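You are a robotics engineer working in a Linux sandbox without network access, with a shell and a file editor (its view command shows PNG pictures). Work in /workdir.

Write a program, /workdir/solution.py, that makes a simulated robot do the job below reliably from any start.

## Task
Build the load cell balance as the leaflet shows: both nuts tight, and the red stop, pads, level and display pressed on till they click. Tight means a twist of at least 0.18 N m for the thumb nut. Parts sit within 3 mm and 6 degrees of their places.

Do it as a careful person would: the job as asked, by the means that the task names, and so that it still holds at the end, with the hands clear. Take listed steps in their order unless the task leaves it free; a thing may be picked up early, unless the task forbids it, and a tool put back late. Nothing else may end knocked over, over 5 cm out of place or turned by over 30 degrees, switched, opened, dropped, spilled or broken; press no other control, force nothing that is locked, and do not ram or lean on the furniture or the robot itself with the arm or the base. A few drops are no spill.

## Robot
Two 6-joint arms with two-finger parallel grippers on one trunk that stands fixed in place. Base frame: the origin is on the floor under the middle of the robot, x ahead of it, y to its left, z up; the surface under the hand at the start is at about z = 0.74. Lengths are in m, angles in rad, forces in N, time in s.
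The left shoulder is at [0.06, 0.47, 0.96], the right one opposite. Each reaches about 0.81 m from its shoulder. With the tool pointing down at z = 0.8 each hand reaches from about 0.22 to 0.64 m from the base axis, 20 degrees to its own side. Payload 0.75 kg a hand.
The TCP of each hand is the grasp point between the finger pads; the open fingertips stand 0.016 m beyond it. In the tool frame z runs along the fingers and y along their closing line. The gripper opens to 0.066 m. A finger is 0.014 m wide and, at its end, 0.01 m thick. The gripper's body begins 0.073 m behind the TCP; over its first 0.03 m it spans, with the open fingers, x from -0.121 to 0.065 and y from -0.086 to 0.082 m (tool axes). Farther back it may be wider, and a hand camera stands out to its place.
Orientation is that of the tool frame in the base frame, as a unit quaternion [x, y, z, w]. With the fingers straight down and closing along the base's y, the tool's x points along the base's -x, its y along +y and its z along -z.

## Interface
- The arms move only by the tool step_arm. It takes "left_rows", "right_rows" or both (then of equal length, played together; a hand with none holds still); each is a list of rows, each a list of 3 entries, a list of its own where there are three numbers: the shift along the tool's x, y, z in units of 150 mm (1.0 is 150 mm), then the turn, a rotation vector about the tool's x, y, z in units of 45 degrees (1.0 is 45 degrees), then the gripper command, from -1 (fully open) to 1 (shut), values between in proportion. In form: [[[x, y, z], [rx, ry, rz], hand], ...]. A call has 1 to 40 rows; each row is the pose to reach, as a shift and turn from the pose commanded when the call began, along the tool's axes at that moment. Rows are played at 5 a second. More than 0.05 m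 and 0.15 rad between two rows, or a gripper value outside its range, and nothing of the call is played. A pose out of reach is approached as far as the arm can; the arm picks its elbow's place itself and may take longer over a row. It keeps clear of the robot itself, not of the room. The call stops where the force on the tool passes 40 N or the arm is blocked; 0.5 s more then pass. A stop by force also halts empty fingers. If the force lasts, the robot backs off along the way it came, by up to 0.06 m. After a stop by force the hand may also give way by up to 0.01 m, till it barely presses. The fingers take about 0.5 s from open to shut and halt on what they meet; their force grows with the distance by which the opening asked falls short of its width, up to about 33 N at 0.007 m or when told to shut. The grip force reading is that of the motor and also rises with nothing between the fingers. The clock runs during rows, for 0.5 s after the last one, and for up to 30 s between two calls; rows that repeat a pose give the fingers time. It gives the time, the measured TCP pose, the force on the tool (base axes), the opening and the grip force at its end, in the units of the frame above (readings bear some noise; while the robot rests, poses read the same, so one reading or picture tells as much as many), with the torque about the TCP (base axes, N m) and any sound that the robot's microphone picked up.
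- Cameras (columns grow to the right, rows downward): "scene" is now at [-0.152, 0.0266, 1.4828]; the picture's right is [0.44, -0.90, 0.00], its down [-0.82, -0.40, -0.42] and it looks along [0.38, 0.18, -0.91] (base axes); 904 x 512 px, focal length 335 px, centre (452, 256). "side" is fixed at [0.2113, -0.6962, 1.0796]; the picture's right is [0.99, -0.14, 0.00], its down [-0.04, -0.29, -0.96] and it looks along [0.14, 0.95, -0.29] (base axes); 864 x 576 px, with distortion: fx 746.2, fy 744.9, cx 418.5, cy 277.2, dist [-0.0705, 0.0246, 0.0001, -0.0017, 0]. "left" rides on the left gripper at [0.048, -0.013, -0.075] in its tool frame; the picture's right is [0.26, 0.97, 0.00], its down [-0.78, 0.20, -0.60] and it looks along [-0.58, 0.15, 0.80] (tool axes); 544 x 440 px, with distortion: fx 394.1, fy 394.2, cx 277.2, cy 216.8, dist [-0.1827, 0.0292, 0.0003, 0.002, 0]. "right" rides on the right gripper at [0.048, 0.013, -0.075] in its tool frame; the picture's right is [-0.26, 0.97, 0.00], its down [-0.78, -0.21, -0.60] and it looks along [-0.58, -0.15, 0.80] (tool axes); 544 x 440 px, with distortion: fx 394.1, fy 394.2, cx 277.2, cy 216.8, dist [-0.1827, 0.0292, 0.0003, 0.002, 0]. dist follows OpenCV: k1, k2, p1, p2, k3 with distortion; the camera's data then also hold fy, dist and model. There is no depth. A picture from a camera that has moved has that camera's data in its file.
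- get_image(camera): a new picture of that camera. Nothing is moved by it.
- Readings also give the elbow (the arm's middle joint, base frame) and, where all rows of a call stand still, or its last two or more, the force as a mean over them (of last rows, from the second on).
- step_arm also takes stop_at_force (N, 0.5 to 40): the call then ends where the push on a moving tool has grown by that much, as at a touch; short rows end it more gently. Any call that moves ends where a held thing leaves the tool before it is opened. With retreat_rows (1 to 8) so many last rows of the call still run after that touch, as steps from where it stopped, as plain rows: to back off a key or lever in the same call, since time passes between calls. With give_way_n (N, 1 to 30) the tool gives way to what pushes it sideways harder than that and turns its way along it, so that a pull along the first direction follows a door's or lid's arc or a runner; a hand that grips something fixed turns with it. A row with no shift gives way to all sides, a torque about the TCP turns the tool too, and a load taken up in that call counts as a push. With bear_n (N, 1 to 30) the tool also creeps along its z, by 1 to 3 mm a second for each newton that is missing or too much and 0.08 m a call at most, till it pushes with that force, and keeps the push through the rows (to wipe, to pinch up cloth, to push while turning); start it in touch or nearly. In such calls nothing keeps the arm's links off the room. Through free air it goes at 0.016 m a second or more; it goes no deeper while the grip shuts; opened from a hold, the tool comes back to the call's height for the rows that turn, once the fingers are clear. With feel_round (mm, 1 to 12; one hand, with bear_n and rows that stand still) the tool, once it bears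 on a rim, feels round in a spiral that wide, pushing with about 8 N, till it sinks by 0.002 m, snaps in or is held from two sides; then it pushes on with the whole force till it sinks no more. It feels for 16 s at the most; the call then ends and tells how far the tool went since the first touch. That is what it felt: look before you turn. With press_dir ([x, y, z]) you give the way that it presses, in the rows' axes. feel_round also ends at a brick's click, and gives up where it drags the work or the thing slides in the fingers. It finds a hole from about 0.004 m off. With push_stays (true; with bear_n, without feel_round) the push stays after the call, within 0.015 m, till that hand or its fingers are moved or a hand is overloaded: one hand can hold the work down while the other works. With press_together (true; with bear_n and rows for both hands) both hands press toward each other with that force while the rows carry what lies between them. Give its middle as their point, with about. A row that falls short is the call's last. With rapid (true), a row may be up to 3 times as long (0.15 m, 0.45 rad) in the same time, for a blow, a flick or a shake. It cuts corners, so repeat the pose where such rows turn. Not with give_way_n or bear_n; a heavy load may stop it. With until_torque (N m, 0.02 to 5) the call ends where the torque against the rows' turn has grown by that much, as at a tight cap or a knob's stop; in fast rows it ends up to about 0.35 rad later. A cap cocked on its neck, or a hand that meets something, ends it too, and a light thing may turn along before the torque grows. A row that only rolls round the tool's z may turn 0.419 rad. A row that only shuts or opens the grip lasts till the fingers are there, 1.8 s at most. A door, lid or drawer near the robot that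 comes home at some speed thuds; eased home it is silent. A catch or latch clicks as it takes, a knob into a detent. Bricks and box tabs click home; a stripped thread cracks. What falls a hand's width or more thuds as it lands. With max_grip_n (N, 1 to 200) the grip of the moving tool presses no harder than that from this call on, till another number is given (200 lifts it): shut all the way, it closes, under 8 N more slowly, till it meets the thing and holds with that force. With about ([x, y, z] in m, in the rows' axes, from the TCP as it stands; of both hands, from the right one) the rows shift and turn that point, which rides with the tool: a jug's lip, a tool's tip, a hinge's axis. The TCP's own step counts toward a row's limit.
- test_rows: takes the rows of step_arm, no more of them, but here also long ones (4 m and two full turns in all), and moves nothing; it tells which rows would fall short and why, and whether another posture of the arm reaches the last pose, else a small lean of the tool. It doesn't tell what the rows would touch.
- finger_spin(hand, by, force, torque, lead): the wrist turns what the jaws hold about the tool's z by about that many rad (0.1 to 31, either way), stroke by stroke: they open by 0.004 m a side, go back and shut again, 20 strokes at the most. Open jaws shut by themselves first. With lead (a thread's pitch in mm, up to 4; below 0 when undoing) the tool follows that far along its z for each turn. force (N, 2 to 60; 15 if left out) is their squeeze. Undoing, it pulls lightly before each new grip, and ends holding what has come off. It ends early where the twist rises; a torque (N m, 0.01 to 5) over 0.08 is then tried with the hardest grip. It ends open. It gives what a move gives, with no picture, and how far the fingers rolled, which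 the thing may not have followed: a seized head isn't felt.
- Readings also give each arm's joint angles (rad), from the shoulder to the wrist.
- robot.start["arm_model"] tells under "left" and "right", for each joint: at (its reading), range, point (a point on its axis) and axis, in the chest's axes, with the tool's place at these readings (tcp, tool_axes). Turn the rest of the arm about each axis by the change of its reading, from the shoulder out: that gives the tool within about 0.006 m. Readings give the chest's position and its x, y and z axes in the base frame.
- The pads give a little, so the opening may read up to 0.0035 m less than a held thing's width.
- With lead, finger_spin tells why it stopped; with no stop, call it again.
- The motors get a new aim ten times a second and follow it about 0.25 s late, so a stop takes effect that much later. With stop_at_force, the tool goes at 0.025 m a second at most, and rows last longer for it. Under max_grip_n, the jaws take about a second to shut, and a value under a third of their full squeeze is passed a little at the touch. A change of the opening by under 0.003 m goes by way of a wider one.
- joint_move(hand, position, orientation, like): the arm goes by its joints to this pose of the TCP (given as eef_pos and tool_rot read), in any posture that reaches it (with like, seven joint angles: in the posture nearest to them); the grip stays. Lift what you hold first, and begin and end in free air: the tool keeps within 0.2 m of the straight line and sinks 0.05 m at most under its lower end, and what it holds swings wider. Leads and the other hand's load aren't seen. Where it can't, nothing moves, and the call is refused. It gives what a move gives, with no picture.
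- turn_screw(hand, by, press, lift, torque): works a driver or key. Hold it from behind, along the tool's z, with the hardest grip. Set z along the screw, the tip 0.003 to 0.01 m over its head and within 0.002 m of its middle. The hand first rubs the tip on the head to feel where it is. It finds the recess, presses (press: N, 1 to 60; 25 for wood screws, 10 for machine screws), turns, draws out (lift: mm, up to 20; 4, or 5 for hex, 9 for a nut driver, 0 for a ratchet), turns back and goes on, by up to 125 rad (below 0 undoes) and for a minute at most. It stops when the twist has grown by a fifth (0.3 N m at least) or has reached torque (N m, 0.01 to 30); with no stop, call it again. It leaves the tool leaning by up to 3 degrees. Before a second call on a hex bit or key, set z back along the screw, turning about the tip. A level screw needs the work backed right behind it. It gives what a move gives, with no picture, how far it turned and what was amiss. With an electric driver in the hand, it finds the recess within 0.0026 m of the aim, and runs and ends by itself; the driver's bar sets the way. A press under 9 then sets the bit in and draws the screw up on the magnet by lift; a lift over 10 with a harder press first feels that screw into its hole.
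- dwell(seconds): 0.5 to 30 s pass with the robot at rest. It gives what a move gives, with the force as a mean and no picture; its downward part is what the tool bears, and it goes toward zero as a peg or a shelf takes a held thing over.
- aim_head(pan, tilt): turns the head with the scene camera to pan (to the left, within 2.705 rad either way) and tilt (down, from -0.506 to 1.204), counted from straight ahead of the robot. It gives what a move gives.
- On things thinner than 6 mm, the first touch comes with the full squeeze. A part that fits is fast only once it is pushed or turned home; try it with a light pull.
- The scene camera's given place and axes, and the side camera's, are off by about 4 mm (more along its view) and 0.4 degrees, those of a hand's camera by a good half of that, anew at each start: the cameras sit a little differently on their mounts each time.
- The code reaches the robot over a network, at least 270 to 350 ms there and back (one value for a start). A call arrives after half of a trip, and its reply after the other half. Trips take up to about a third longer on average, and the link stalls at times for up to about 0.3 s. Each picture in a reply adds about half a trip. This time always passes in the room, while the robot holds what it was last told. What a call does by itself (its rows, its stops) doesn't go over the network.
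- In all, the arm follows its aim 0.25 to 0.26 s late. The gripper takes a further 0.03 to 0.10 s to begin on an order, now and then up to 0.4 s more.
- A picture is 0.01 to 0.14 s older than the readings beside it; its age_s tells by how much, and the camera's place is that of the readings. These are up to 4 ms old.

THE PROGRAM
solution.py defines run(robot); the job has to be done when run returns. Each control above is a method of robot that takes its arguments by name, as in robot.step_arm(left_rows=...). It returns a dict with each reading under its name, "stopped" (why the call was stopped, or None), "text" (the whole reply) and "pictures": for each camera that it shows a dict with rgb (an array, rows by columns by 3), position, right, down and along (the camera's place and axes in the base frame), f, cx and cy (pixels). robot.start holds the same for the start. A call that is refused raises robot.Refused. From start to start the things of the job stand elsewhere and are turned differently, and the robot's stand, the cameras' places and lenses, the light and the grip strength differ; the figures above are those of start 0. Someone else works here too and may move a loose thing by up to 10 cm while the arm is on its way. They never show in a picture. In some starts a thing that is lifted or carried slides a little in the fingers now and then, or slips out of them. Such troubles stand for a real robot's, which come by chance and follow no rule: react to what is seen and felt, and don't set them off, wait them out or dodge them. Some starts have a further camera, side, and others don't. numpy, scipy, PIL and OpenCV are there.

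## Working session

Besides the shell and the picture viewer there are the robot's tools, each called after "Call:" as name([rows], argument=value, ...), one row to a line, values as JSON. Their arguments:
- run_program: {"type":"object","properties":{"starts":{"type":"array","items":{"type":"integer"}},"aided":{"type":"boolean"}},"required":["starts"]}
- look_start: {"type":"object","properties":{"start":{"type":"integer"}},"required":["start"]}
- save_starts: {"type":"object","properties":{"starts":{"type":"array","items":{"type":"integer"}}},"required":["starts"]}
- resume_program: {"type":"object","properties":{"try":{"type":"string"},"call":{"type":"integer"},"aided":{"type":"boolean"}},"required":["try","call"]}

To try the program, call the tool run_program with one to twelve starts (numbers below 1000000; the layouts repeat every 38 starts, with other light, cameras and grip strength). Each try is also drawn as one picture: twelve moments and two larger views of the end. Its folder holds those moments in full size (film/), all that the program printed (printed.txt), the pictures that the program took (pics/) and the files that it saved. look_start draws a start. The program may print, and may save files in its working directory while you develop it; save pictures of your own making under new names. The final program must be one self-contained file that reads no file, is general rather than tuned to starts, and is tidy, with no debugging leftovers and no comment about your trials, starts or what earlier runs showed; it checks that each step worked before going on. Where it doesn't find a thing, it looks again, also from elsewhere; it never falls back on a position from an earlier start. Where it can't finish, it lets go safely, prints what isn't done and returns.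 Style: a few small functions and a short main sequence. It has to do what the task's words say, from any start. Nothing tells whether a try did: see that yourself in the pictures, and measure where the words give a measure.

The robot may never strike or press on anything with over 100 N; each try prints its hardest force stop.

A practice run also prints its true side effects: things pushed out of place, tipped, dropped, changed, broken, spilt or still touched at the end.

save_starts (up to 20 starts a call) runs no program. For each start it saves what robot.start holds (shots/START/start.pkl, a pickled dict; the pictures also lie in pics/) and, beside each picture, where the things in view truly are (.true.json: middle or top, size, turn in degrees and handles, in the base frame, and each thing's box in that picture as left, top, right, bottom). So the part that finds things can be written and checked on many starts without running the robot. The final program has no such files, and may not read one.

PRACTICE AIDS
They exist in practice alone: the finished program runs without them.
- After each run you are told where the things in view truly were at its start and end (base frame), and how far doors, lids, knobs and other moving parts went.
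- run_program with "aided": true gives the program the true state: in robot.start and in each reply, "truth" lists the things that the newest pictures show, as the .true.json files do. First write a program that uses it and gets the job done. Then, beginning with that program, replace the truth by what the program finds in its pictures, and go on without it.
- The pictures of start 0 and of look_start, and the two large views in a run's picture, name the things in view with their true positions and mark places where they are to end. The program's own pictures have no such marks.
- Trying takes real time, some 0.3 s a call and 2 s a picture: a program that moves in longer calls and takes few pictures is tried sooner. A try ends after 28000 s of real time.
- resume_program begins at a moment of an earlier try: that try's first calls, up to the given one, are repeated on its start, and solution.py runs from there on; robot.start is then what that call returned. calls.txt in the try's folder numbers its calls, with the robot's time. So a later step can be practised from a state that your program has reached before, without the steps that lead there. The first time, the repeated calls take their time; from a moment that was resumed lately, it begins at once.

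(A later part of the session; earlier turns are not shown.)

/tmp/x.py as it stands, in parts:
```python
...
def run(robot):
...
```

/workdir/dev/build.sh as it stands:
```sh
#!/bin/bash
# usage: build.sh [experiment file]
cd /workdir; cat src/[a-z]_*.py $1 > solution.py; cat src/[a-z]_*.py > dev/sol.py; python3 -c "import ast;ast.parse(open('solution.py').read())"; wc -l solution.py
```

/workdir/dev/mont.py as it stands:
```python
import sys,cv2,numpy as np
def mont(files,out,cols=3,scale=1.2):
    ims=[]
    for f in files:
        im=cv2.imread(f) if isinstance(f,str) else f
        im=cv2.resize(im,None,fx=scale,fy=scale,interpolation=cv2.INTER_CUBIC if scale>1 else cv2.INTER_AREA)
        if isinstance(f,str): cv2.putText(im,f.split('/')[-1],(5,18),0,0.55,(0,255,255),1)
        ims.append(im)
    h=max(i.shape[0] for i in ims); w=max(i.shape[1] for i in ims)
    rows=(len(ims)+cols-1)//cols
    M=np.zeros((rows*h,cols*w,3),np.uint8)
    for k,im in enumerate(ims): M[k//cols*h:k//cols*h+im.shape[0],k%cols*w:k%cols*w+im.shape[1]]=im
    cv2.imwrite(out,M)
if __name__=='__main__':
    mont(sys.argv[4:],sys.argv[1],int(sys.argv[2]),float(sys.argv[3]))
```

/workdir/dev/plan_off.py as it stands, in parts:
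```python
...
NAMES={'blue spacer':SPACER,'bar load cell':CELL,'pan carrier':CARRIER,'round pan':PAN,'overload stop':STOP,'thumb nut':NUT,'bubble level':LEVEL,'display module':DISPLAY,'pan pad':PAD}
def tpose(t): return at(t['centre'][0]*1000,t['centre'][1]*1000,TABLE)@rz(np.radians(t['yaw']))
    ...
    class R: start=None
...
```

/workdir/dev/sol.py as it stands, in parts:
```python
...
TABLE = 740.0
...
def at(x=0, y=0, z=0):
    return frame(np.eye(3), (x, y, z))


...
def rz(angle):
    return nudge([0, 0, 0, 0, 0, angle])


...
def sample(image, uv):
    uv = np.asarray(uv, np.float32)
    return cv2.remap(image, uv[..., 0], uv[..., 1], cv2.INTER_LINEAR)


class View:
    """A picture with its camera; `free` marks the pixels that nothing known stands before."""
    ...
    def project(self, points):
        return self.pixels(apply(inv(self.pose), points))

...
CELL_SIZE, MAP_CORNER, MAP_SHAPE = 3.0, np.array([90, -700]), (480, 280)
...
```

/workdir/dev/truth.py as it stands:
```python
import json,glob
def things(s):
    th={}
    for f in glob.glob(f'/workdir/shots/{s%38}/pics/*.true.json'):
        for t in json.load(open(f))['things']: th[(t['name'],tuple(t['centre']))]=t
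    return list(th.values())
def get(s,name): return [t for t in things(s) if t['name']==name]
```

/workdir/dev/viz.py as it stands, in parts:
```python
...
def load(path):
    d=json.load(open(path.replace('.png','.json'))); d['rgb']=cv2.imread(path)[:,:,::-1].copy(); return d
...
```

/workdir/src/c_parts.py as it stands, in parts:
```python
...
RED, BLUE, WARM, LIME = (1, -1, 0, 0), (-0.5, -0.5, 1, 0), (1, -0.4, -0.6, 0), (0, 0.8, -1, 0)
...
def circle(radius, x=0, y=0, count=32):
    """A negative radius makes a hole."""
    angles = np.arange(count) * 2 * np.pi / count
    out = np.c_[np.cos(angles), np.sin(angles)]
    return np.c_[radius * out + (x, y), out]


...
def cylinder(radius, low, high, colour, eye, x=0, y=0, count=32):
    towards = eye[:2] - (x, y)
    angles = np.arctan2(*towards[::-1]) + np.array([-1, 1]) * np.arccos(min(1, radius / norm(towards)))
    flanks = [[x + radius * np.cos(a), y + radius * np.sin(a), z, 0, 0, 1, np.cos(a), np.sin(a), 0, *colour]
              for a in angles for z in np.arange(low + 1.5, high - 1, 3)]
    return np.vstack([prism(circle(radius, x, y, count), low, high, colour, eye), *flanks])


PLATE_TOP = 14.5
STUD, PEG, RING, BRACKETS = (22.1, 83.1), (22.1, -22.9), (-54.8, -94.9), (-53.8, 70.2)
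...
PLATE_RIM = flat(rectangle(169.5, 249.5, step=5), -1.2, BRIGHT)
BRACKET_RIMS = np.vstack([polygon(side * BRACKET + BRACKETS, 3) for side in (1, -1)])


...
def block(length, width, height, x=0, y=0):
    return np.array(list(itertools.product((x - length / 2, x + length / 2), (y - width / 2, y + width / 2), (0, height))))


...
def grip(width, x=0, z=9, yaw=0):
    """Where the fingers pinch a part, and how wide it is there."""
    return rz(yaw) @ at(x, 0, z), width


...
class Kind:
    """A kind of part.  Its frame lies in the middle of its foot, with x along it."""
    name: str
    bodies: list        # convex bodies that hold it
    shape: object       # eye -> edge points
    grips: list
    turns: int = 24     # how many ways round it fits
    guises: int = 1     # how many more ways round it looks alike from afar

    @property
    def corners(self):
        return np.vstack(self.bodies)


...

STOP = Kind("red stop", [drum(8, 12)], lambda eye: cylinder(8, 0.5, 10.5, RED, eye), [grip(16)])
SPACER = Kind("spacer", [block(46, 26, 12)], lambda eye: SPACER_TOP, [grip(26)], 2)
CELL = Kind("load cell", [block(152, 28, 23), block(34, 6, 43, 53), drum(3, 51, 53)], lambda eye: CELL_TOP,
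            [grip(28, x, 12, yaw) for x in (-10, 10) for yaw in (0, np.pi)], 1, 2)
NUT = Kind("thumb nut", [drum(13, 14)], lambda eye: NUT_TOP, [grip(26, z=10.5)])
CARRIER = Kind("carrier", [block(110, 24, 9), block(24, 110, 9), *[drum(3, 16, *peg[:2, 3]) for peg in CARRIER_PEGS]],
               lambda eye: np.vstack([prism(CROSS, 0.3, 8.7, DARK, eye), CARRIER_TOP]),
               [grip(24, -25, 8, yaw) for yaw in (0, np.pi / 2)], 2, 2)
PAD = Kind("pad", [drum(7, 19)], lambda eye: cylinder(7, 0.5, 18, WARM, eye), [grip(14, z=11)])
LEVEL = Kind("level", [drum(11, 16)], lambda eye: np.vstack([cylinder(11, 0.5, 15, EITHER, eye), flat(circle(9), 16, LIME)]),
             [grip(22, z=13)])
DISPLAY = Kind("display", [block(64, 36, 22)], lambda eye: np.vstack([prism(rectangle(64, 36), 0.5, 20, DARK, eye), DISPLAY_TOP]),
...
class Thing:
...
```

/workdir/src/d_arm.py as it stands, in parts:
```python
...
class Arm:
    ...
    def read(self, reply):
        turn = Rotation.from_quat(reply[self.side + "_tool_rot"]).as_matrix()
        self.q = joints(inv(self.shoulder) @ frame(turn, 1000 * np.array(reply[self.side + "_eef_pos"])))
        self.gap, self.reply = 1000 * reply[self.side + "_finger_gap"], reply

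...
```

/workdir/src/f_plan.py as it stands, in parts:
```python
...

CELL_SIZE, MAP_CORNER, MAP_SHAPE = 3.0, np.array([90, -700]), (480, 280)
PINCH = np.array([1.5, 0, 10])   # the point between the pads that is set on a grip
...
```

```bash
cd /workdir/runs/016_start26; grep -v "lined" printed.txt | cut -c1-120 | sed -n '1,95p' | awk '{printf "%s | ", $0; if (NR%2==0) print ""}' | sed 's/share//g; s/  */ /g'; cd ..; python3 ../dev/mont.py /tmp/m.png 3 0.6 016_start26/n03[789].jpg 016_start26/n042.jpg 016_start0/n12[56].jpg
```

```text
kept calibrated t=83.4 | red stop left 15.0 True | 
 [0] sight 1.00 hits 38 [ 0.8 0.7 -1.4] [-0. -0. -0.] | [1] sight 0.97 hits 37 [-0.2 -0.1 -0. ] [ 0. 0. -0.] | 
 grip 15.0 16 [-0.94 0.08 0.42 0. 0. 0. ] | [2] held 1.00 hits 19 [0.8 0.1 0.2] [ 4. -4. 0.] | 
 [3] plate True 0.97 hits 38 [ 0.9 -0.4 0. ] [ 2. 0. -2.] | [4] held 1.00 hits 20 [-0. 0. -0.1] [-1. -1. 0.] | 
 [5] plate False 1.00 hits 16 [0.2 0. 0.2] [ 1. -0. -1.] | lower 1.5 [0.32 0.69 4.11] [-13.5, 14.3, 4.5] [] | 
 lower -1.417 [ 0.47 -0.36 2.69] [-4.6, 6.2, 5.9] [] | lower -4.333 [ 1.51 -1.21 -1.26] [3.0, -2.3, 3.6] [] | 
 lower -7.25 [ 1.68 -0.6 -2.72] [0.5, 0.7, 6.9] ['heard: snap'] | [6] plate False 1.00 hits 23 [0.1 0. 0.1] [ 1. -0. -1.] | 
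 [7] host 0.55 hits 21 [-0.2 0.1 -0.3] [-0. -0. 0.] | kept red stop t=130.1 | 
 first spacer left 10.0 True | [8] sight 0.92 hits 105 [ 0.1 -0.6 0.8] [-0. -0. 2.] | 
 [9] sight 0.89 hits 102 [-0.3 -0.1 -0.3] [-0. -1. -2.] | grip 25.4 26 [-0.61 -0.28 0.59 -0. -0. 0. ] | 
 [10] held 0.62 hits 55 [-1.1 0.2 -0.1] [ 4. 11. -1.] | [11] plate True 0.91 hits 106 [-0.3 -0.6 -0.3] [ 0. -2. -1.] | 
 [12] held 0.62 hits 55 [-0. 0. -0.] [ 2. 1. -0.] | [13] plate True 0.91 hits 110 [-0.3 0.1 -0.3] [ 0. -2. -1.] | 
 lower 36.5 [-0.51 0.64 36.65] [-3.1, 2.5, 2.2] [] | lower 30.714 [-0.26 0.68 30.23] [-0.7, 1.3, 2.3] [] | 
 lower 24.929 [-0.33 0.6 24.59] [-1.0, 1.1, 2.4] [] | lower 19.143 [-0.09 -0.35 20. ] [2.2, 0.1, 3.3] [] | 
 lower 13.357 [-0.15 0.07 13.15] [-1.4, 0.6, 4.0] [] | lower 7.571 [ 0.11 -0.07 8.25] [2.3, -2.3, 3.0] [] | 
 lower 1.786 [-0.06 0.35 1.8 ] [0.7, -0.2, 1.7] [] | lower -4.0 [ 0.71 -0.18 -0.14] [0.8, 1.0, 9.2] [] | 
 [14] plate True 0.95 hits 76 [-0.2 -0.4 -0.1] [-1. 1. -1.] | [15] host 0.76 hits 87 [-0.2 -0.4 -0.1] [ 0. -1. 3.] | 
kept first spacer t=185.5 | load cell left 5.0 True | 
 [16] sight 0.92 hits 167 [-0.1 0.8 1.1] [0. 1. 3.] | [17] sight 0.90 hits 131 [ 0.3 0. -0.8] [0. 2. 0.] | 
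 grip 27.6 28 [-1.01 0.23 0.45 -0. 0. -0.01] | [18] held 0.80 hits 103 [ 0.9 0.3 -0.2] [-1. -0. 0.] | 
 [19] plate True 0.85 hits 64 [ 1. -0.3 -0.5] [ 3. -3. -1.] | [20] held 0.77 hits 99 [-0. 0. 0.] [1. 0. 0.] | 
 [21] plate True 0.84 hits 69 [ 0. -0.1 -0.4] [ 3. -4. 0.] | lower 25.5 [-0.58 1.02 21.97] [-3.0, 3.9, 1.5] [] | 
 lower 19.6 [ 0.77 -0.04 17.63] [-10.1, 10.0, 0.5] [] | lower 13.7 [-0.39 1.04 10.59] [0.9, -1.0, 2.2] [] | 
 lower 7.8 [0.42 0.66 4.56] [-15.7, 15.3, 0.5] [] | lower 1.9 [0.12 0.85 2.14] [8.1, -7.3, -5.1] [] | 
 lower -4.0 [-0.04 0.36 -0.62] [-6.9, 7.6, 9.3] [] | [22] plate True 0.87 hits 79 [ 0.4 -0.1 -0. ] [ 1. 2. -1.] | 
 [23] host 0.69 hits 99 [ 0.3 -0. -0.5] [-0. 1. -1.] | kept load cell t=238.3 | 
 first nut left 15.0 False | [24] sight 0.92 hits 59 [-0. -2.4 1.2] [ 0. 0. -0.] | 
 [25] sight 0.89 hits 57 [-0.3 0.4 0.2] [-0. -0. -0.] | grip 24.6 26 [-0.82 0.73 0.14 -0. -0. 0. ] | 
 [26] held 0.80 hits 37 [-1. -0.1 0. ] [-6. -4. 1.] | first nut left 0.0 True | 
 [27] sight 1.00 hits 64 [-2.1 1.5 0.9] [ 0. -0. 0.] | [28] sight 0.94 hits 60 [-0.1 0.3 -0.1] [-0. -0. -0.] | 
 grip 24.4 26 [-1.32 -0.52 -1.48 0. -0.01 -0. ] | [29] held 0.57 hits 26 [-0.5 1. 0.1] [3. 1. 0.] | 
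 [30] plate False 0.93 hits 25 [-0.7 0.9 0.7] [2. 1. 1.] | [31] held 0.57 hits 26 [ 0.1 0.1 -0.1] [2. 1. 0.] | 
 [32] plate True 0.88 hits 42 [-0.1 0.9 0.1] [4. 4. 4.] | lower 3.0 [0.9 0.25 4.53] [-4.3, 3.4, 3.3] [] | 
 lower 2.5 [0.9 0.35 4.43] [4.0, -3.3, 8.1] [] | stroke 0.15 2.471 [-1.08 1.29 3.4 ] [-0.25, -0.09, 0.04] 24.4 True | 
 stroke 0.15 7.661 [-0.26 1.22 -0.11] [-0.06, -0.05, 0.07] 24.9 True | stroke 0.15 12.851 [-0.26 1.12 -2.21] [0.28, 0.04, 0.0] 24.3 True | 
 stroke 0.15 18.042 [-0.65 1.21 -2.82] [0.25, 0.03, 0.02] 24.8 True | stroke 0.15 23.229 [-0.54 1.42 -4.72] [0.24, 0.04, 0.03] 24.6 True | 
 stroke 0.15 28.416 [-1.9 1.38 -5.32] [-0.16, -0.23, 0.01] 24.9 True | stroke 0.15 33.12 [-0.02 1.73 -5.92] [-0.08, 0.06, -0.04] 24.8 False | 
 stroke 0.24 33.509 [-1.15 1.4 -6.05] [-0.1, -0.28, -0.01] 24.4 True | stroke 0.33 33.907 [-1.47 1.39 -5.68] [-0.1, -0.31, -0.01] 24.5 True | 
 [33] plate True 1.00 hits 29 [-0.9 0.6 -0.5] [-1. -0. 5.] | [34] host 0.92 hits 59 [-0.3 -0.3 -0.2] [ 0. -0. -0.] | 
kept first nut t=415.4 | second spacer left 20.0 True | 
 [35] sight 0.90 hits 103 [-1.4 1.1 1.3] [ 0. 0. -13.] | [36] sight 0.83 hits 95 [-0.1 0.1 -0.1] [ 0. -0. -0.] | 
 grip 25.3 26 [ 0.51 0.02 -0.41 0. 0. -0. ] | [37] held 0.65 hits 55 [-0.5 0. -0.6] [ 2. 7. -7.] | 
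 [38] plate True 0.84 hits 94 [ 1.1 -2.3 0.3] [-1. -1. -2.] | [39] host 0.05 hits 1 [-0.1 -0. -0. ] [-0. 0. -0.] | 
 [40] held 0.62 hits 53 [-0. 0.1 -0. ] [-4. 2. 1.] | [41] plate True 0.85 hits 76 [ 0.4 -0.8 0. ] [-1. -1. -9.] | 
 [42] host 0.09 hits 1 [0. 0. 0.] [-0. -0. 0.] | lower 24.0 [ 0.54 -0.73 28.55] [3.2, -1.7, 7.3] [] | 
 [43] held 0.63 hits 54 [-0. 0.1 -0. ] [ 0. -0. 0.] | [44] plate True 0.84 hits 70 [ 0.3 -0.7 -0.2] [-1. 0. -7.] | 
 [45] host 0.09 hits 1 [0. 0.1 0. ] [-0. -0. 0.] | lower 24.0 [-0.39 0.01 28.65] [-7.0, 7.9, 3.4] [] | 
 [46] held 0.62 hits 53 [ 0. -0. 0.] [-3. 1. 1.] | 
```

View /tmp/m.png

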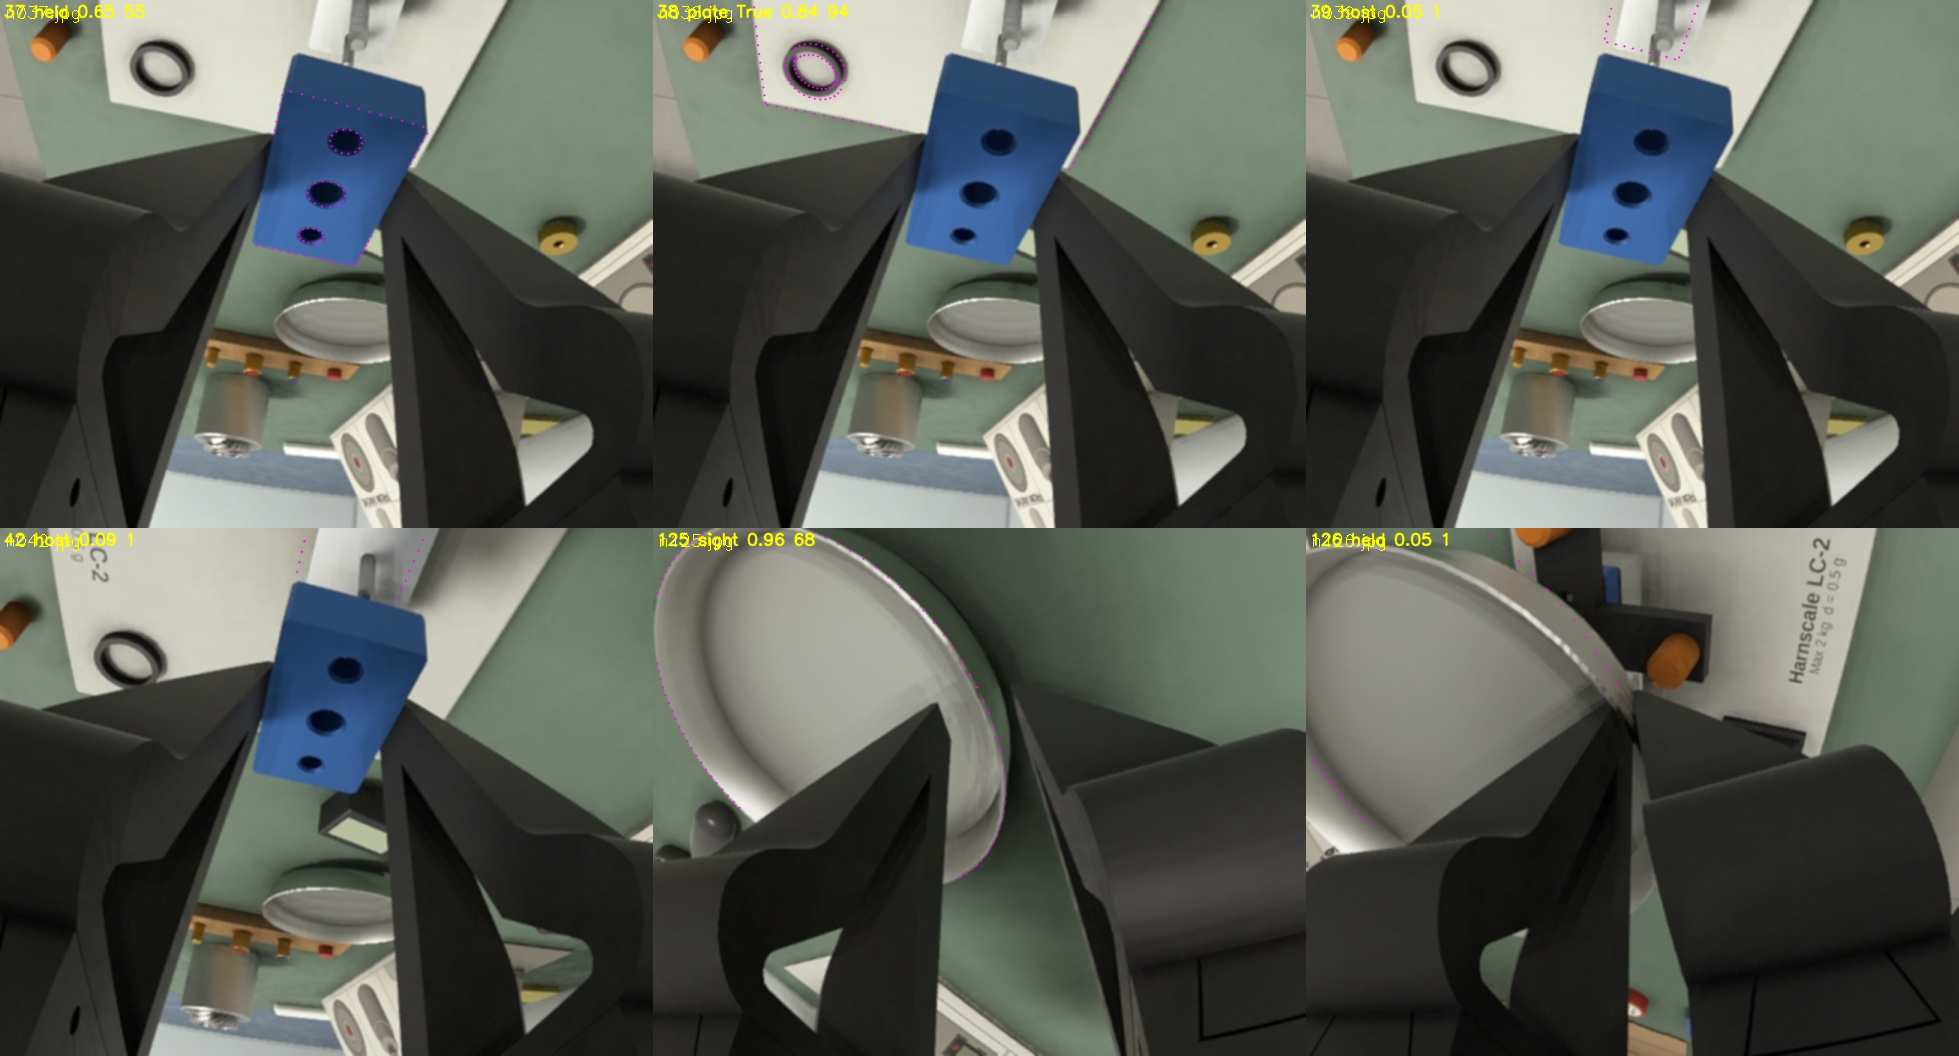

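```bash
cd /workdir; cat > dev/col.py <<'E'
from viz import *
from truth import things
import collections
S=collections.defaultdict(list); ims=[]
X,Y=np.meshgrid(np.arange(760,200,-1.5),np.arange(620,-420,-1.5),indexing='ij')
for s in range(38):
    v=View(load(f'shots/{s}/pics/000_scene.png')); raw=load(f'shots/{s}/pics/000_scene.png')['rgb'].astype(np.float32)
    top=sample(raw,v.project(np.dstack([X,Y,X*0+750])))
    L=np.log(top+8); g=(L[...,1]-L[...,0]>0.1)&(L[...,1]-L[...,2]>0.02)
    bench=np.median(top[g],0); S['bench'].append(bench)
    T=json.load(open(f'shots/{s}/pics/000_scene.true.json'))['things']
    for t in T:
        p=np.array(t['centre'])*1000; p[2]=t['foot_top_z'][1]*1000-3
        if 'base' in t['name']: p[2]=754
        if 'round pan' in t['name']: p[2]=742
        if 'cell' in t['name']: p[2]=763
        c=sample(raw,v.project(p[None,None]))[0,0]; S[t['name']].append(np.log(c+8)-np.log(bench+8))
    if s in (1,3,7,12,22,27): ims.append(top[:,:,::-1].astype(np.uint8))
for k,a in S.items():
    a=np.array(a)
    if k=='bench': print(np.percentile(a,[0,10,50,90,100],axis=0)); a=np.log(a+8)
    f=np.c_[a[:,0]-a[:,1],a[:,2]-a[:,1],a.mean(1)]
    print('%-22s'%k,len(a),' | '.join(' '.join('%5.2f'%x for x in np.percentile(f[:,j],[3,15,50,85,97])) for j in range(3)))
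mont(ims,'/tmp/m.png',2,1.4)
E
dev/py dev/col.py
```

```text
[[ 58.339  70.709  59.812]
 [ 64.638  77.844  65.258]
 [ 76.078  91.423  76.974]
 [ 87.59  107.846  89.026]
 [113.469 132.2   112.615]]
bench                  38 -0.22 -0.20 -0.17 -0.15 -0.13 | -0.24 -0.20 -0.17 -0.13 -0.11 |  4.29  4.39  4.49  4.56  4.75
blue spacer            76 -0.83 -0.54 -0.40 -0.33 -0.17 |  0.38  0.68  0.72  0.82  0.98 | -1.01 -0.68 -0.28 -0.19 -0.11
bar load cell          38  0.12  0.14  0.16  0.17  0.18 |  0.09  0.10  0.13  0.15  0.18 |  0.56  0.82  0.97  1.00  1.04
pan carrier            38  0.13  0.14  0.15  0.17  0.18 |  0.11  0.14  0.16  0.16  0.18 | -1.55 -1.07 -0.78 -0.61 -0.51
round pan              38  0.14  0.15  0.16  0.16  0.17 |  0.11  0.11  0.12  0.13  0.13 |  0.45  0.51  0.56  0.59  0.62
overload stop          38  0.18  0.22  0.70  1.11  1.28 | -0.07 -0.02  0.00  0.03  0.13 | -1.04 -0.43 -0.07  0.03  0.09
thumb nut              76  0.17  0.28  0.35  0.43  0.54 | -1.21 -0.71 -0.48 -0.35  0.05 | -1.08 -0.57  0.03  0.13  0.21
bubble level           38 -0.03 -0.01  0.05  0.12  0.15 | -0.57 -0.46 -0.17 -0.02  0.07 | -0.43  0.22  0.54  0.74  0.85
display module         38  0.10  0.11  0.11  0.14  0.21 | -0.04 -0.04 -0.02  0.03  0.16 | -0.70  0.08  0.34  0.60  0.68
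pan pad                152  0.06  0.19  0.57  0.70  0.86 | -0.90 -0.60 -0.37 -0.09 -0.01 | -0.60 -0.25  0.06  0.33  0.38
balance base           33  0.14  0.16  0.16  0.17  0.18 |  0.10  0.10  0.11  0.12  0.14 |  0.51  0.68  0.81  0.86  0.87
yellow tipped slug     6  0.28  0.30  0.41  0.58  0.62 | -1.25 -0.80 -0.53 -0.28 -0.20 | -0.60 -0.37  0.37  0.65  0.76
red weight tin         8  0.13  0.16  0.17  0.20  0.20 |  0.06  0.09  0.11  0.12  0.13 |  0.15  0.26  0.79  0.87  0.92
blue weight case       15  0.12  0.16  0.17  0.18  0.19 |  0.08  0.10  0.11  0.15  0.25 |  0.12  0.47  0.84  0.93  0.99
green tipped slug      10 -0.35 -0.17  0.27  0.34  0.58 | -0.88 -0.46 -0.39 -0.29 -0.25 | -0.52 -0.05  0.19  0.47  0.59
white load cell carton 2  0.14  0.15  0.16  0.17  0.17 |  0.10  0.10  0.11  0.12  0.12 |  0.40  0.44  0.53  0.63  0.66
check weight body      1  0.16  0.16  0.16  0.16  0.16 |  0.13  0.13  0.13  0.13  0.13 |  0.42  0.42  0.42  0.42  0.42
balance leaflet        1  0.16  0.16  0.16  0.16  0.16 |  0.13  0.13  0.13  0.13  0.13 |  0.52  0.52  0.52  0.52  0.52
```

View /tmp/m.png

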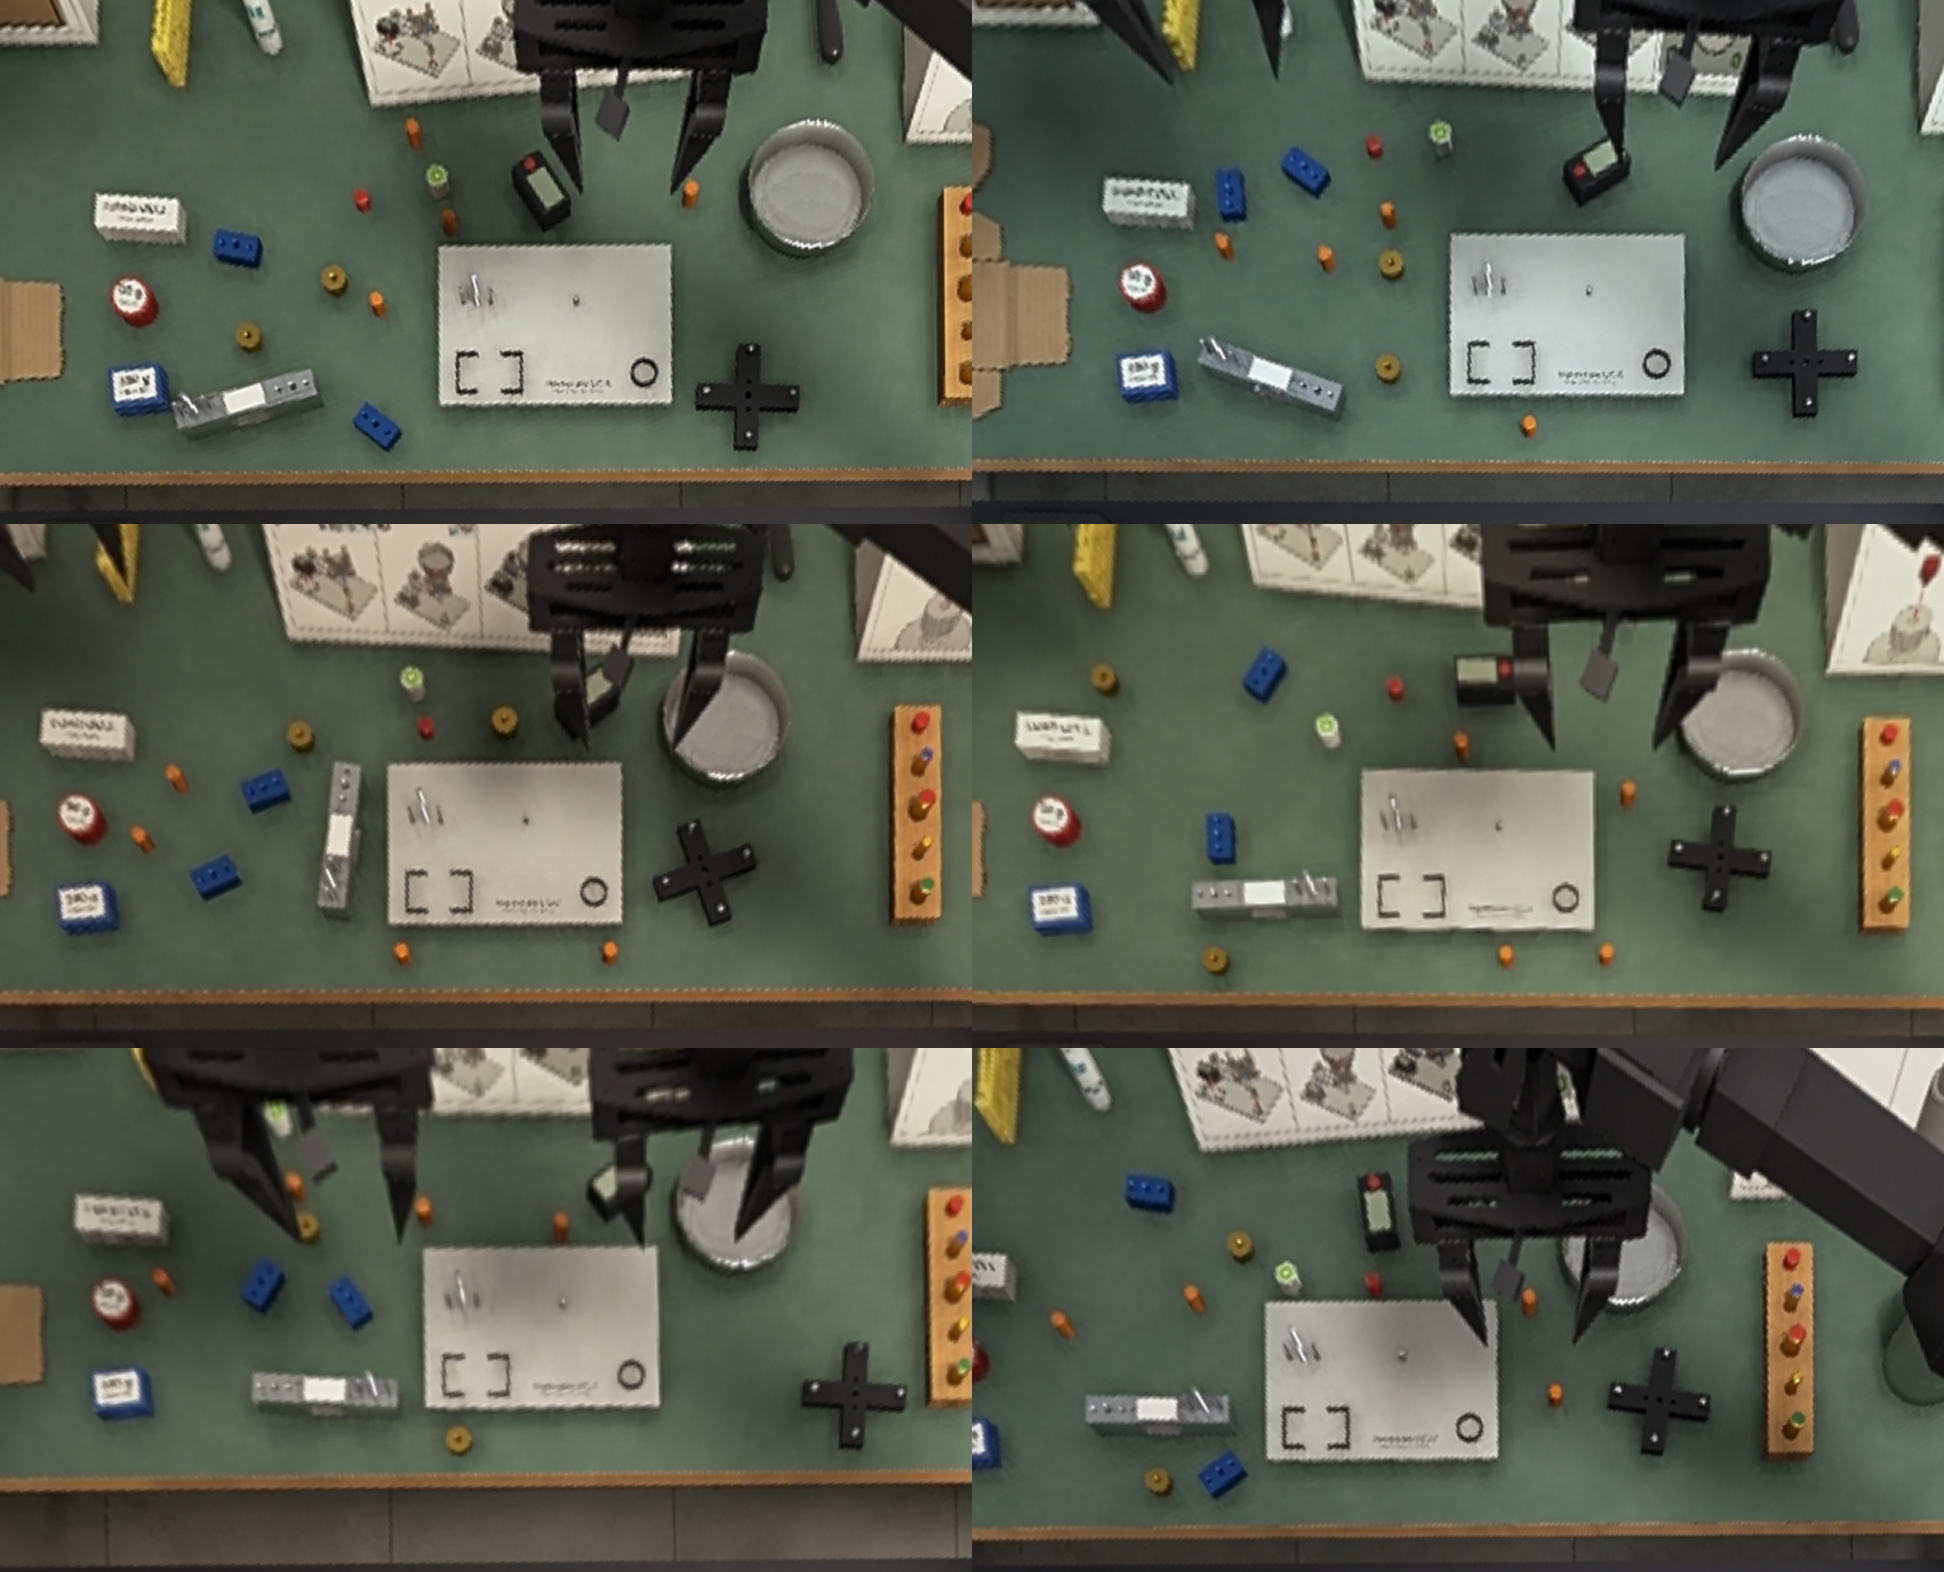

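```bash
cd /workdir; sed -i 's/^PLATE_TOP = 14.5/PLATE_TOP = 14.0/' src/c_parts.py; cat > src/fa_survey.py <<'E'

# ---------------------------------------------------------------- surveying the bench from the head

MAP_POINTS = np.dstack(np.meshgrid(*map(np.arange, MAP_SHAPE[::-1]))) * CELL_SIZE + MAP_CORNER


def from_above(view, image, z):
    """What a picture shows of each cell of the map, at a height."""
    return sample(image, view.project(np.dstack([MAP_POINTS, np.full(MAP_SHAPE, z)])))


def colours_of(view):
    """Masks of the picture by colour, with the green of the bench as the measure."""
    logs = np.log(view.image + 8)
    tint = np.dstack([logs[..., 0] - logs[..., 1], logs[..., 1] - logs[..., 2], logs.mean(2)])
    bench = from_above(view, tint, TABLE).reshape(-1, 3)
    red, yellow, light = np.moveaxis(tint - np.median(bench[(bench[:, 0] < -0.09) & (bench[:, 1] > 0.03)], 0), 2, 0)
    hue, strength = np.degrees(np.arctan2(yellow, red)), np.hypot(red, yellow)

    def hues(low, high, least):
        return (hue > low) & (hue < high) & (strength > least)
    masks = {"green": (strength < 0.1) & (abs(light + 0.1) < 0.45), "red": hues(-20, 17, 0.45), "orange": hues(17, 46, 0.4),
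             "brass": hues(46, 75, 0.35), "lime": hues(70, 130, 0.15) & (light > 0.15), "blue": hues(-150, -95, 0.3),
             "black": (light < -0.45) & (strength < 0.4), "white": (light > 0.3) & (red < 0.3) & (yellow > -0.3)}
    masks["grey"] = (strength < 0.33) & ~masks["green"]
    return {name: mask.astype(np.float32) for name, mask in masks.items()}


def stencil(bodies, grow):
    """A kernel on the map's grid that covers the bodies' footprint and a margin round it."""
    half = int(max(norm(body[:, :2], axis=1).max() for body in bodies) / CELL_SIZE) + 10
    fine = np.zeros((6 * half + 3,) * 2, np.uint8)
    for body in bodies:
        cv2.fillConvexPoly(fine, cv2.convexHull(np.round(body[:, :2] * 3 / CELL_SIZE + 3 * half + 1).astype(np.int32)), 1)
    near = cv2.distanceTransform(1 - fine, cv2.DIST_L2, 5) * CELL_SIZE / 3 <= grow
    return cv2.resize(near.astype(np.float32), None, fx=1 / 3, fy=1 / 3, interpolation=cv2.INTER_AREA)


def matches(view, colours, kind, ground):
    """The poses on the bench at which a kind of part shows, best first, with their scores."""
    height = kind.bodies[0][:, 2].max()
    layers = [(from_above(view, np.minimum(sum(colours[name] for name in names.split()), 1), TABLE + height / 2), share)
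              for names, share in kind.paint.items()]
    ground, scores = from_above(view, ground, TABLE + height / 2), []
    yaws = [0] if kind.turns == 24 else np.arange(0, 2 * np.pi / kind.turns / kind.guises, np.pi / 30)
    for yaw in yaws:
        bodies = Thing(kind, rz(yaw)).bodies
        inside, ring = stencil(bodies, 0), stencil(bodies, 0.4 * height + 10) - stencil(bodies, 0.4 * height + 3)
        shares = [np.minimum(cv2.filter2D(layer, -1, inside / inside.sum()) / share, 1) for layer, share in layers]
        scores.append(np.prod(shares, 0) * cv2.filter2D(ground, -1, ring / ring.sum()))
    score, found = np.max(scores, 0), []
    while score.max() > 0.2:
        cell = np.unravel_index(score.argmax(), MAP_SHAPE)
        found.append((score[cell], at(*MAP_POINTS[cell], TABLE) @ rz(yaws[np.array(scores)[:, cell[0], cell[1]].argmax()])))
        score[norm(MAP_POINTS - MAP_POINTS[cell], axis=2) < 12 + norm(kind.corners[:, :2], axis=1).max()] = 0
    return found
E
python3 - <<'E'
p='src/c_parts.py'; s=open(p).read()
s=s.replace('''    grips: list
''','''    grips: list
    paint: dict         # colours -> the share of its footprint that they cover from afar
''')
s=s.replace("[grip(16)])",'[grip(16)], {"red": 1})').replace("[grip(26)], 2)",'[grip(26)], {"blue": 1}, 2)')
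s=s.replace("for yaw in (0, np.pi)], 1, 2)\nNUT",'for yaw in (0, np.pi)], {"grey white": 1, "white": 0.15}, 1, 2)\nNUT')
s=s.replace("[grip(26, z=10.5)])",'[grip(26, z=10.5)], {"brass": 1})').replace("(0, np.pi / 2)], 2, 2)",'(0, np.pi / 2)], {"black": 1}, 2, 2)')
s=s.replace("[grip(14, z=11)])",'[grip(14, z=11)], {"orange": 1})').replace("[grip(22, z=13)])",'[grip(22, z=13)], {"white lime": 1, "lime": 0.15})')
s=s.replace("for yaw in (0, np.pi)], 1, 2)\nPAN",'for yaw in (0, np.pi)], {"black grey white red lime": 1, "black": 0.3, "white": 0.1}, 1, 2)\nPAN')
s=s.replace("for side in (1, -1)])\nPLATE_B",'for side in (1, -1)], {"grey white": 1})\nBASE = Kind("base", [block(170, 250, PLATE_TOP)], plate_shape, [], {"white": 1}, 1, 2)\nPLATE_B')
s=s.replace("cylinder(8, 0.5, 10.5, RED","cylinder(7.85, 0.5, 10.5, RED").replace("cylinder(7, 0.5, 18, WARM","cylinder(6.85, 0.5, 18, WARM")
open(p,'w').write(s)
E
dev/build.sh; cat > dev/sur_off.py <<'E'
from viz import *
from truth import things
from plan_off import NAMES,tpose
import time,glob,collections
N=dict(NAMES); N['balance base']=BASE; R=collections.defaultdict(list)
files=[(s,f'shots/{s}/pics/000_scene.png') for s in range(38)]+[(0,'runs/010_start0/pics/008_scene.png'),(5,'runs/010_start5/pics/008_scene.png')]
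for s,f in files:
    v=View(load(f)); c=colours_of(v); t0=time.time(); T=things(s); o=''
    for name,k in N.items():
        m=matches(v,c,k,c['green']); tt=[tpose(t) for t in T if t['name']==name]; n={SPACER:2,NUT:2,PAD:4}.get(k,1)
        hit=[min([norm((p-t)[:2,3]) for t in tt]+[999])<22 for _,p in m]
        R[name]+=[(sc,h or len(tt)<n) for (sc,_),h in zip(m,hit)]
        if sum(hit[:n])<len(tt) or (len(m)>n and m[n][0]>m[n-1][0]-.15): o+=' %s:'%k.name+','.join('%.2f%s'%(sc,'' if h else '!(%d %d)'%tuple(p[:2,3])) for (sc,p),h in zip(m[:n+1],hit))
    print(s,'%.1fs'%(time.time()-t0),o,flush=True)
for k,a in R.items():
    a=np.array(a); print(k,np.percentile(a[a[:,1]>0,0],[0,5,20,50]),np.sort(a[a[:,1]==0,0])[::-1][:5])
E
dev/py dev/sur_off.py
```

```text
893 solution.pyTraceback (most recent call last):
  File "/workdir/dev/sur_off.py", line 8, in <module>
    v=View(load(f)); c=colours_of(v); t0=time.time(); T=things(s); o=''
                       ^^^^^^^^^^
NameError: name 'colours_of' is not defined
```

```bash
cd /workdir; mv src/g_hand.py src/h_hand.py; mv src/h_job.py src/i_job.py; mv src/fa_survey.py src/g_survey.py; dev/build.sh; dev/py dev/sur_off.py
```

```text
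949 solution.py
0 8.7s  display:0.61!(321 -691),0.58!(468 -154)
1 8.7s  pad:0.87,0.81,0.75,0.64,0.53!(336 -397)
2 7.3s  load cell:0.98,0.88!(330 -484) pad:0.94,0.92,0.67,0.53,0.53!(336 -376)
3 7.3s 
4 8.0s 
5 8.1s  load cell:0.93,0.79!(330 -700)
6 9.4s  pad:0.95,0.92,0.86,0.83!(663 293),0.57
7 8.5s  thumb nut:0.91,0.71,0.57!(693 488) display:0.72,0.59!(483 -136)
8 8.0s  pad:0.87,0.80,0.56!(288 -340),0.52!(291 -376),0.49!(501 -343)
9 8.7s  level:0.21!(882 497) display:0.72!(516 497),0.68!(612 437)
10 6.2s  load cell:0.98,0.91!(264 -601) thumb nut:
11 6.8s  pan:0.82!(609 -205),0.58!(498 -553)
12 8.6s  display:0.71,0.59!(435 -649)
13 7.5s 
14 6.8s  load cell:0.99,0.94!(282 -700)
15 8.4s  pan:0.62,0.53!(498 -700) display:0.76!(735 314),0.65!(585 -145)
16 7.8s  pad:0.97,0.78,0.76,0.65,0.50!(342 -442)
17 9.5s  pad:0.86,0.69,0.59,0.56,0.53!(330 -331)
18 7.4s  carrier:0.90,0.80!(654 668)
19 12.7s  display:0.56!(441 -103),0.51!(270 -550)
20 15.5s  display:0.59,0.53!(498 -115)
21 10.5s  red stop:0.45!(477 428),0.31!(495 416) display:0.67!(501 425),0.66!(573 446)
22 10.2s  load cell:0.97,0.83!(375 -700) red stop:0.43!(471 482),0.29!(468 503) display:0.81,0.70!(564 455) pad:0.79,0.78,0.58,0.53!(384 -382),0.48!(387 -415)
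23 16.1s  display:0.68!(537 497),0.54!(495 -154)
24 14.5s  display:0.71!(540 380),0.52!(534 -229)
25 13.0s  load cell:0.70,0.62!(531 548) display:0.72!(501 419),0.70!(621 245)
26 13.3s  thumb nut:0.84 display:0.86,0.79!(609 491)
27 16.1s  red stop:0.70,0.58!(621 191)
28 13.0s  thumb nut:0.88,0.44!(696 503),0.26!(717 518)
29 14.0s  level:0.30!(666 500),0.24!(705 497)
30 14.1s  red stop:0.43!(492 518),0.41!(573 302)
31 11.7s  thumb nut:0.85,0.49!(690 380),0.35!(720 398)
32 13.4s 
33 17.1s  display:0.73!(552 539),0.73!(528 485)
34 12.7s  load cell:0.96,0.88!(273 -547)
35 14.7s  red stop:0.62,0.49!(564 17) display:0.55!(543 443),0.51!(693 233)
36 13.6s 
37 14.0s  load cell:0.98,0.83!(267 -604)
0 18.4s 
5 14.8s  carrier:0.85,0.78!(927 -367)
blue spacer [0.585 0.808 0.863 0.918] [0.459 0.427 0.426 0.422 0.421]
bar load cell [0.704 0.86  0.925 0.967] [0.945 0.907 0.883 0.883 0.829]
pan carrier [0.748 0.767 0.857 0.915] [0.798 0.779 0.749 0.714 0.699]
round pan [0.624 0.713 0.814 0.893] [0.816 0.611 0.601 0.597 0.589]
overload stop [0.619 0.698 0.838 0.866] [0.583 0.569 0.564 0.533 0.531]
thumb nut [0.263 0.704 0.852 0.894] [0.661 0.639 0.634 0.625 0.621]
bubble level [0.262 0.622 0.793 0.908] [0.317 0.303 0.268 0.246 0.242]
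display module [0.284 0.424 0.721 0.906] [0.788 0.782 0.775 0.764 0.749]
pan pad [0.2   0.262 0.693 0.854] [0.832 0.569 0.565 0.565 0.557]
balance base [0.2   0.205 0.239 0.855] [0.461 0.452 0.431 0.429 0.419]
```

```bash
cd /workdir; python3 - <<'E'
p='src/g_survey.py'; s=open(p).read()
i=s.index("        scores.append(")
s=s[:i]+'''        scores.append(np.prod(shares, 0) * cv2.filter2D(ground, -1, ring / ring.sum()) ** 2)
    score, turn, found = np.max(scores, 0), np.argmax(scores, 0), []
    while score.max() > 0.12 and len(found) < 8:
        cell = np.unravel_index(score.argmax(), MAP_SHAPE)
        found.append((score[cell], at(*MAP_POINTS[cell], TABLE) @ rz(yaws[turn[cell]])))
        cv2.circle(score, cell[::-1], int(4 + norm(kind.corners[:, :2], axis=1).max() / CELL_SIZE), 0, -1)
    return found
'''
open(p,'w').write(s)
p='src/f_plan.py'; s=open(p).read()
s=s.replace("np.array([90, -700]), (480, 280)","np.array([150, -560]), (410, 240)")
open(p,'w').write(s)
p='src/c_parts.py'; s=open(p).read()
s=s.replace('"black": 0.3, "white": 0.1}','"black": 0.3, "white lime": 0.1, "red": 0.01}')
open(p,'w').write(s)
E
dev/build.sh; dev/py dev/sur_off.py
```

```text
949 solution.py
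0 9.1s 
1 9.3s 
2 9.5s  load cell:0.98,0.87!(330 -488) pad:0.93,0.87,0.44,0.33,0.30!(333 -341)
3 9.0s 
4 8.5s 
5 8.2s  load cell:0.90,0.89!(333 -557)
6 9.0s  load cell:0.92,0.79!(315 -545) thumb nut:0.94!(651 121),0.19,0.13 pad:0.96,0.88,0.79,0.70!(663 292),0.51
7 8.8s  display:
8 9.6s  pad:0.82,0.75,0.38,0.31!(288 -338),0.28!(291 -377)
9 9.5s  level:
10 8.6s  thumb nut:
11 3.7s  pan:0.67,0.58!(486 -560)
12 3.6s  pan:0.71,0.62!(465 -560)
13 4.9s 
14 8.3s 
15 5.5s  pan:0.40,0.39!(489 439) display:0.34!(630 -131),0.13
16 6.3s 
17 7.8s  pan:0.53,0.53!(471 -551)
18 7.6s 
19 7.6s  load cell:0.97,0.88!(252 -560) display: pad:0.77,0.71,0.65,0.54,0.51
20 7.8s 
21 7.2s  load cell:0.78,0.77!(351 -560) red stop:0.22!(477 427),0.15!(492 415) display:0.50!(498 424)
22 8.0s  load cell:0.96,0.87!(378 -560) red stop:0.21!(471 481),0.14!(468 499) level: display:0.13!(486 493) pad:0.63,0.62,0.40,0.30!(384 -380),0.24!(384 -416)
23 7.9s  display:
24 7.8s  display:
25 8.1s  load cell:0.58!(534 553),0.54 display:0.25!(522 25),0.14
26 8.3s  pan:0.53,0.39!(552 472)
27 7.8s  pan:0.45,0.38!(378 -125) red stop:0.51,0.37!(621 190)
28 8.4s  thumb nut:0.80,0.24!(693 505),0.12!(714 520)
29 7.9s  level:
30 6.6s  pan:0.55,0.46!(624 520) red stop:0.20!(489 517),0.19!(573 304)
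31 7.1s  thumb nut:0.84,0.28!(687 382),0.21 display:
32 7.3s 
33 7.4s  pan:0.71,0.58!(480 -560)
34 8.5s 
35 7.6s  load cell:0.88,0.73!(327 -560)
36 7.7s  spacer:0.94,0.42,0.27!(351 505) pan:0.68,0.59!(486 -557)
37 8.2s 
0 8.7s 
5 8.4s 
blue spacer [0.21  0.655 0.754 0.864] [0.292 0.291 0.291 0.287 0.287]
bar load cell [0.536 0.779 0.897 0.962] [0.89  0.884 0.875 0.865 0.793]
pan carrier [0.688 0.765 0.851 0.907] [0.664 0.656 0.6   0.561 0.523]
round pan [0.402 0.527 0.679 0.811] [0.617 0.59  0.584 0.581 0.579]
overload stop [0.433 0.531 0.71  0.794] [0.366 0.345 0.34  0.33  0.325]
thumb nut [0.128 0.384 0.825 0.875] [0.935 0.463 0.44  0.428 0.419]
bubble level [0.122 0.234 0.714 0.863] [0.205 0.195 0.179 0.169 0.164]
display module [0.129 0.168 0.482 0.869] [0.5   0.337 0.307 0.247 0.189]
pan pad [0.138 0.236 0.603 0.766] [0.695 0.343 0.325 0.321 0.318]
balance base [0.121 0.15  0.182 0.857] [0.404 0.378 0.368 0.292 0.277]
```

```bash
cd /workdir; cat > /tmp/a.py <<'E'
from viz import *
import cProfile
ims=[]
for f in ['shots/2/pics/000_scene.png','shots/6/pics/000_scene.png','shots/27/pics/000_scene.png','runs/010_start5/pics/008_scene.png']:
    v=View(load(f)); c=colours_of(v)
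    im=from_above(v,v.image,750)[:,:,::-1]; cl=np.zeros_like(im)
    for n,col in dict(green=(0,90,0),grey=(128,128,128),white=(255,255,255),black=(90,0,90),red=(0,0,255),orange=(0,128,255),brass=(0,200,200),lime=(0,255,0),blue=(255,0,0)).items(): cl[from_above(v,c[n],750)>0.5]=col
    ims+=[np.ascontiguousarray(x.transpose(1,0,2)[::-1,::-1]).astype(np.uint8) for x in (im,cl)]
mont(ims,'/tmp/m.png',2,2)
cProfile.run("matches(v,c,CELL,c['green'])",sort='tottime')
E
dev/py /tmp/a.py | head -14
```

```text
         7816 function calls in 2.090 seconds

   Ordered by: internal time

   ncalls  tottime  percall  cumtime  percall filename:lineno(function)
       90    1.638    0.018    1.638    0.018 {filter2D}
        3    0.098    0.033    0.103    0.034 sol.py:82(pixels)
        1    0.063    0.063    2.090    2.090 sol.py:715(matches)
       90    0.057    0.001    0.057    0.001 {distanceTransform}
      687    0.036    0.000    0.036    0.000 {method 'reduce' of 'numpy.ufunc' objects}
       90    0.036    0.000    0.154    0.002 sol.py:705(stencil)
       93    0.027    0.000    0.027    0.000 sol.py:50(apply)
        9    0.023    0.003    0.023    0.003 {method 'argmax' of 'numpy.ndarray' objects}
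        3    0.017    0.006    0.017    0.006 _shape_base_impl.py:676(dstack)
```

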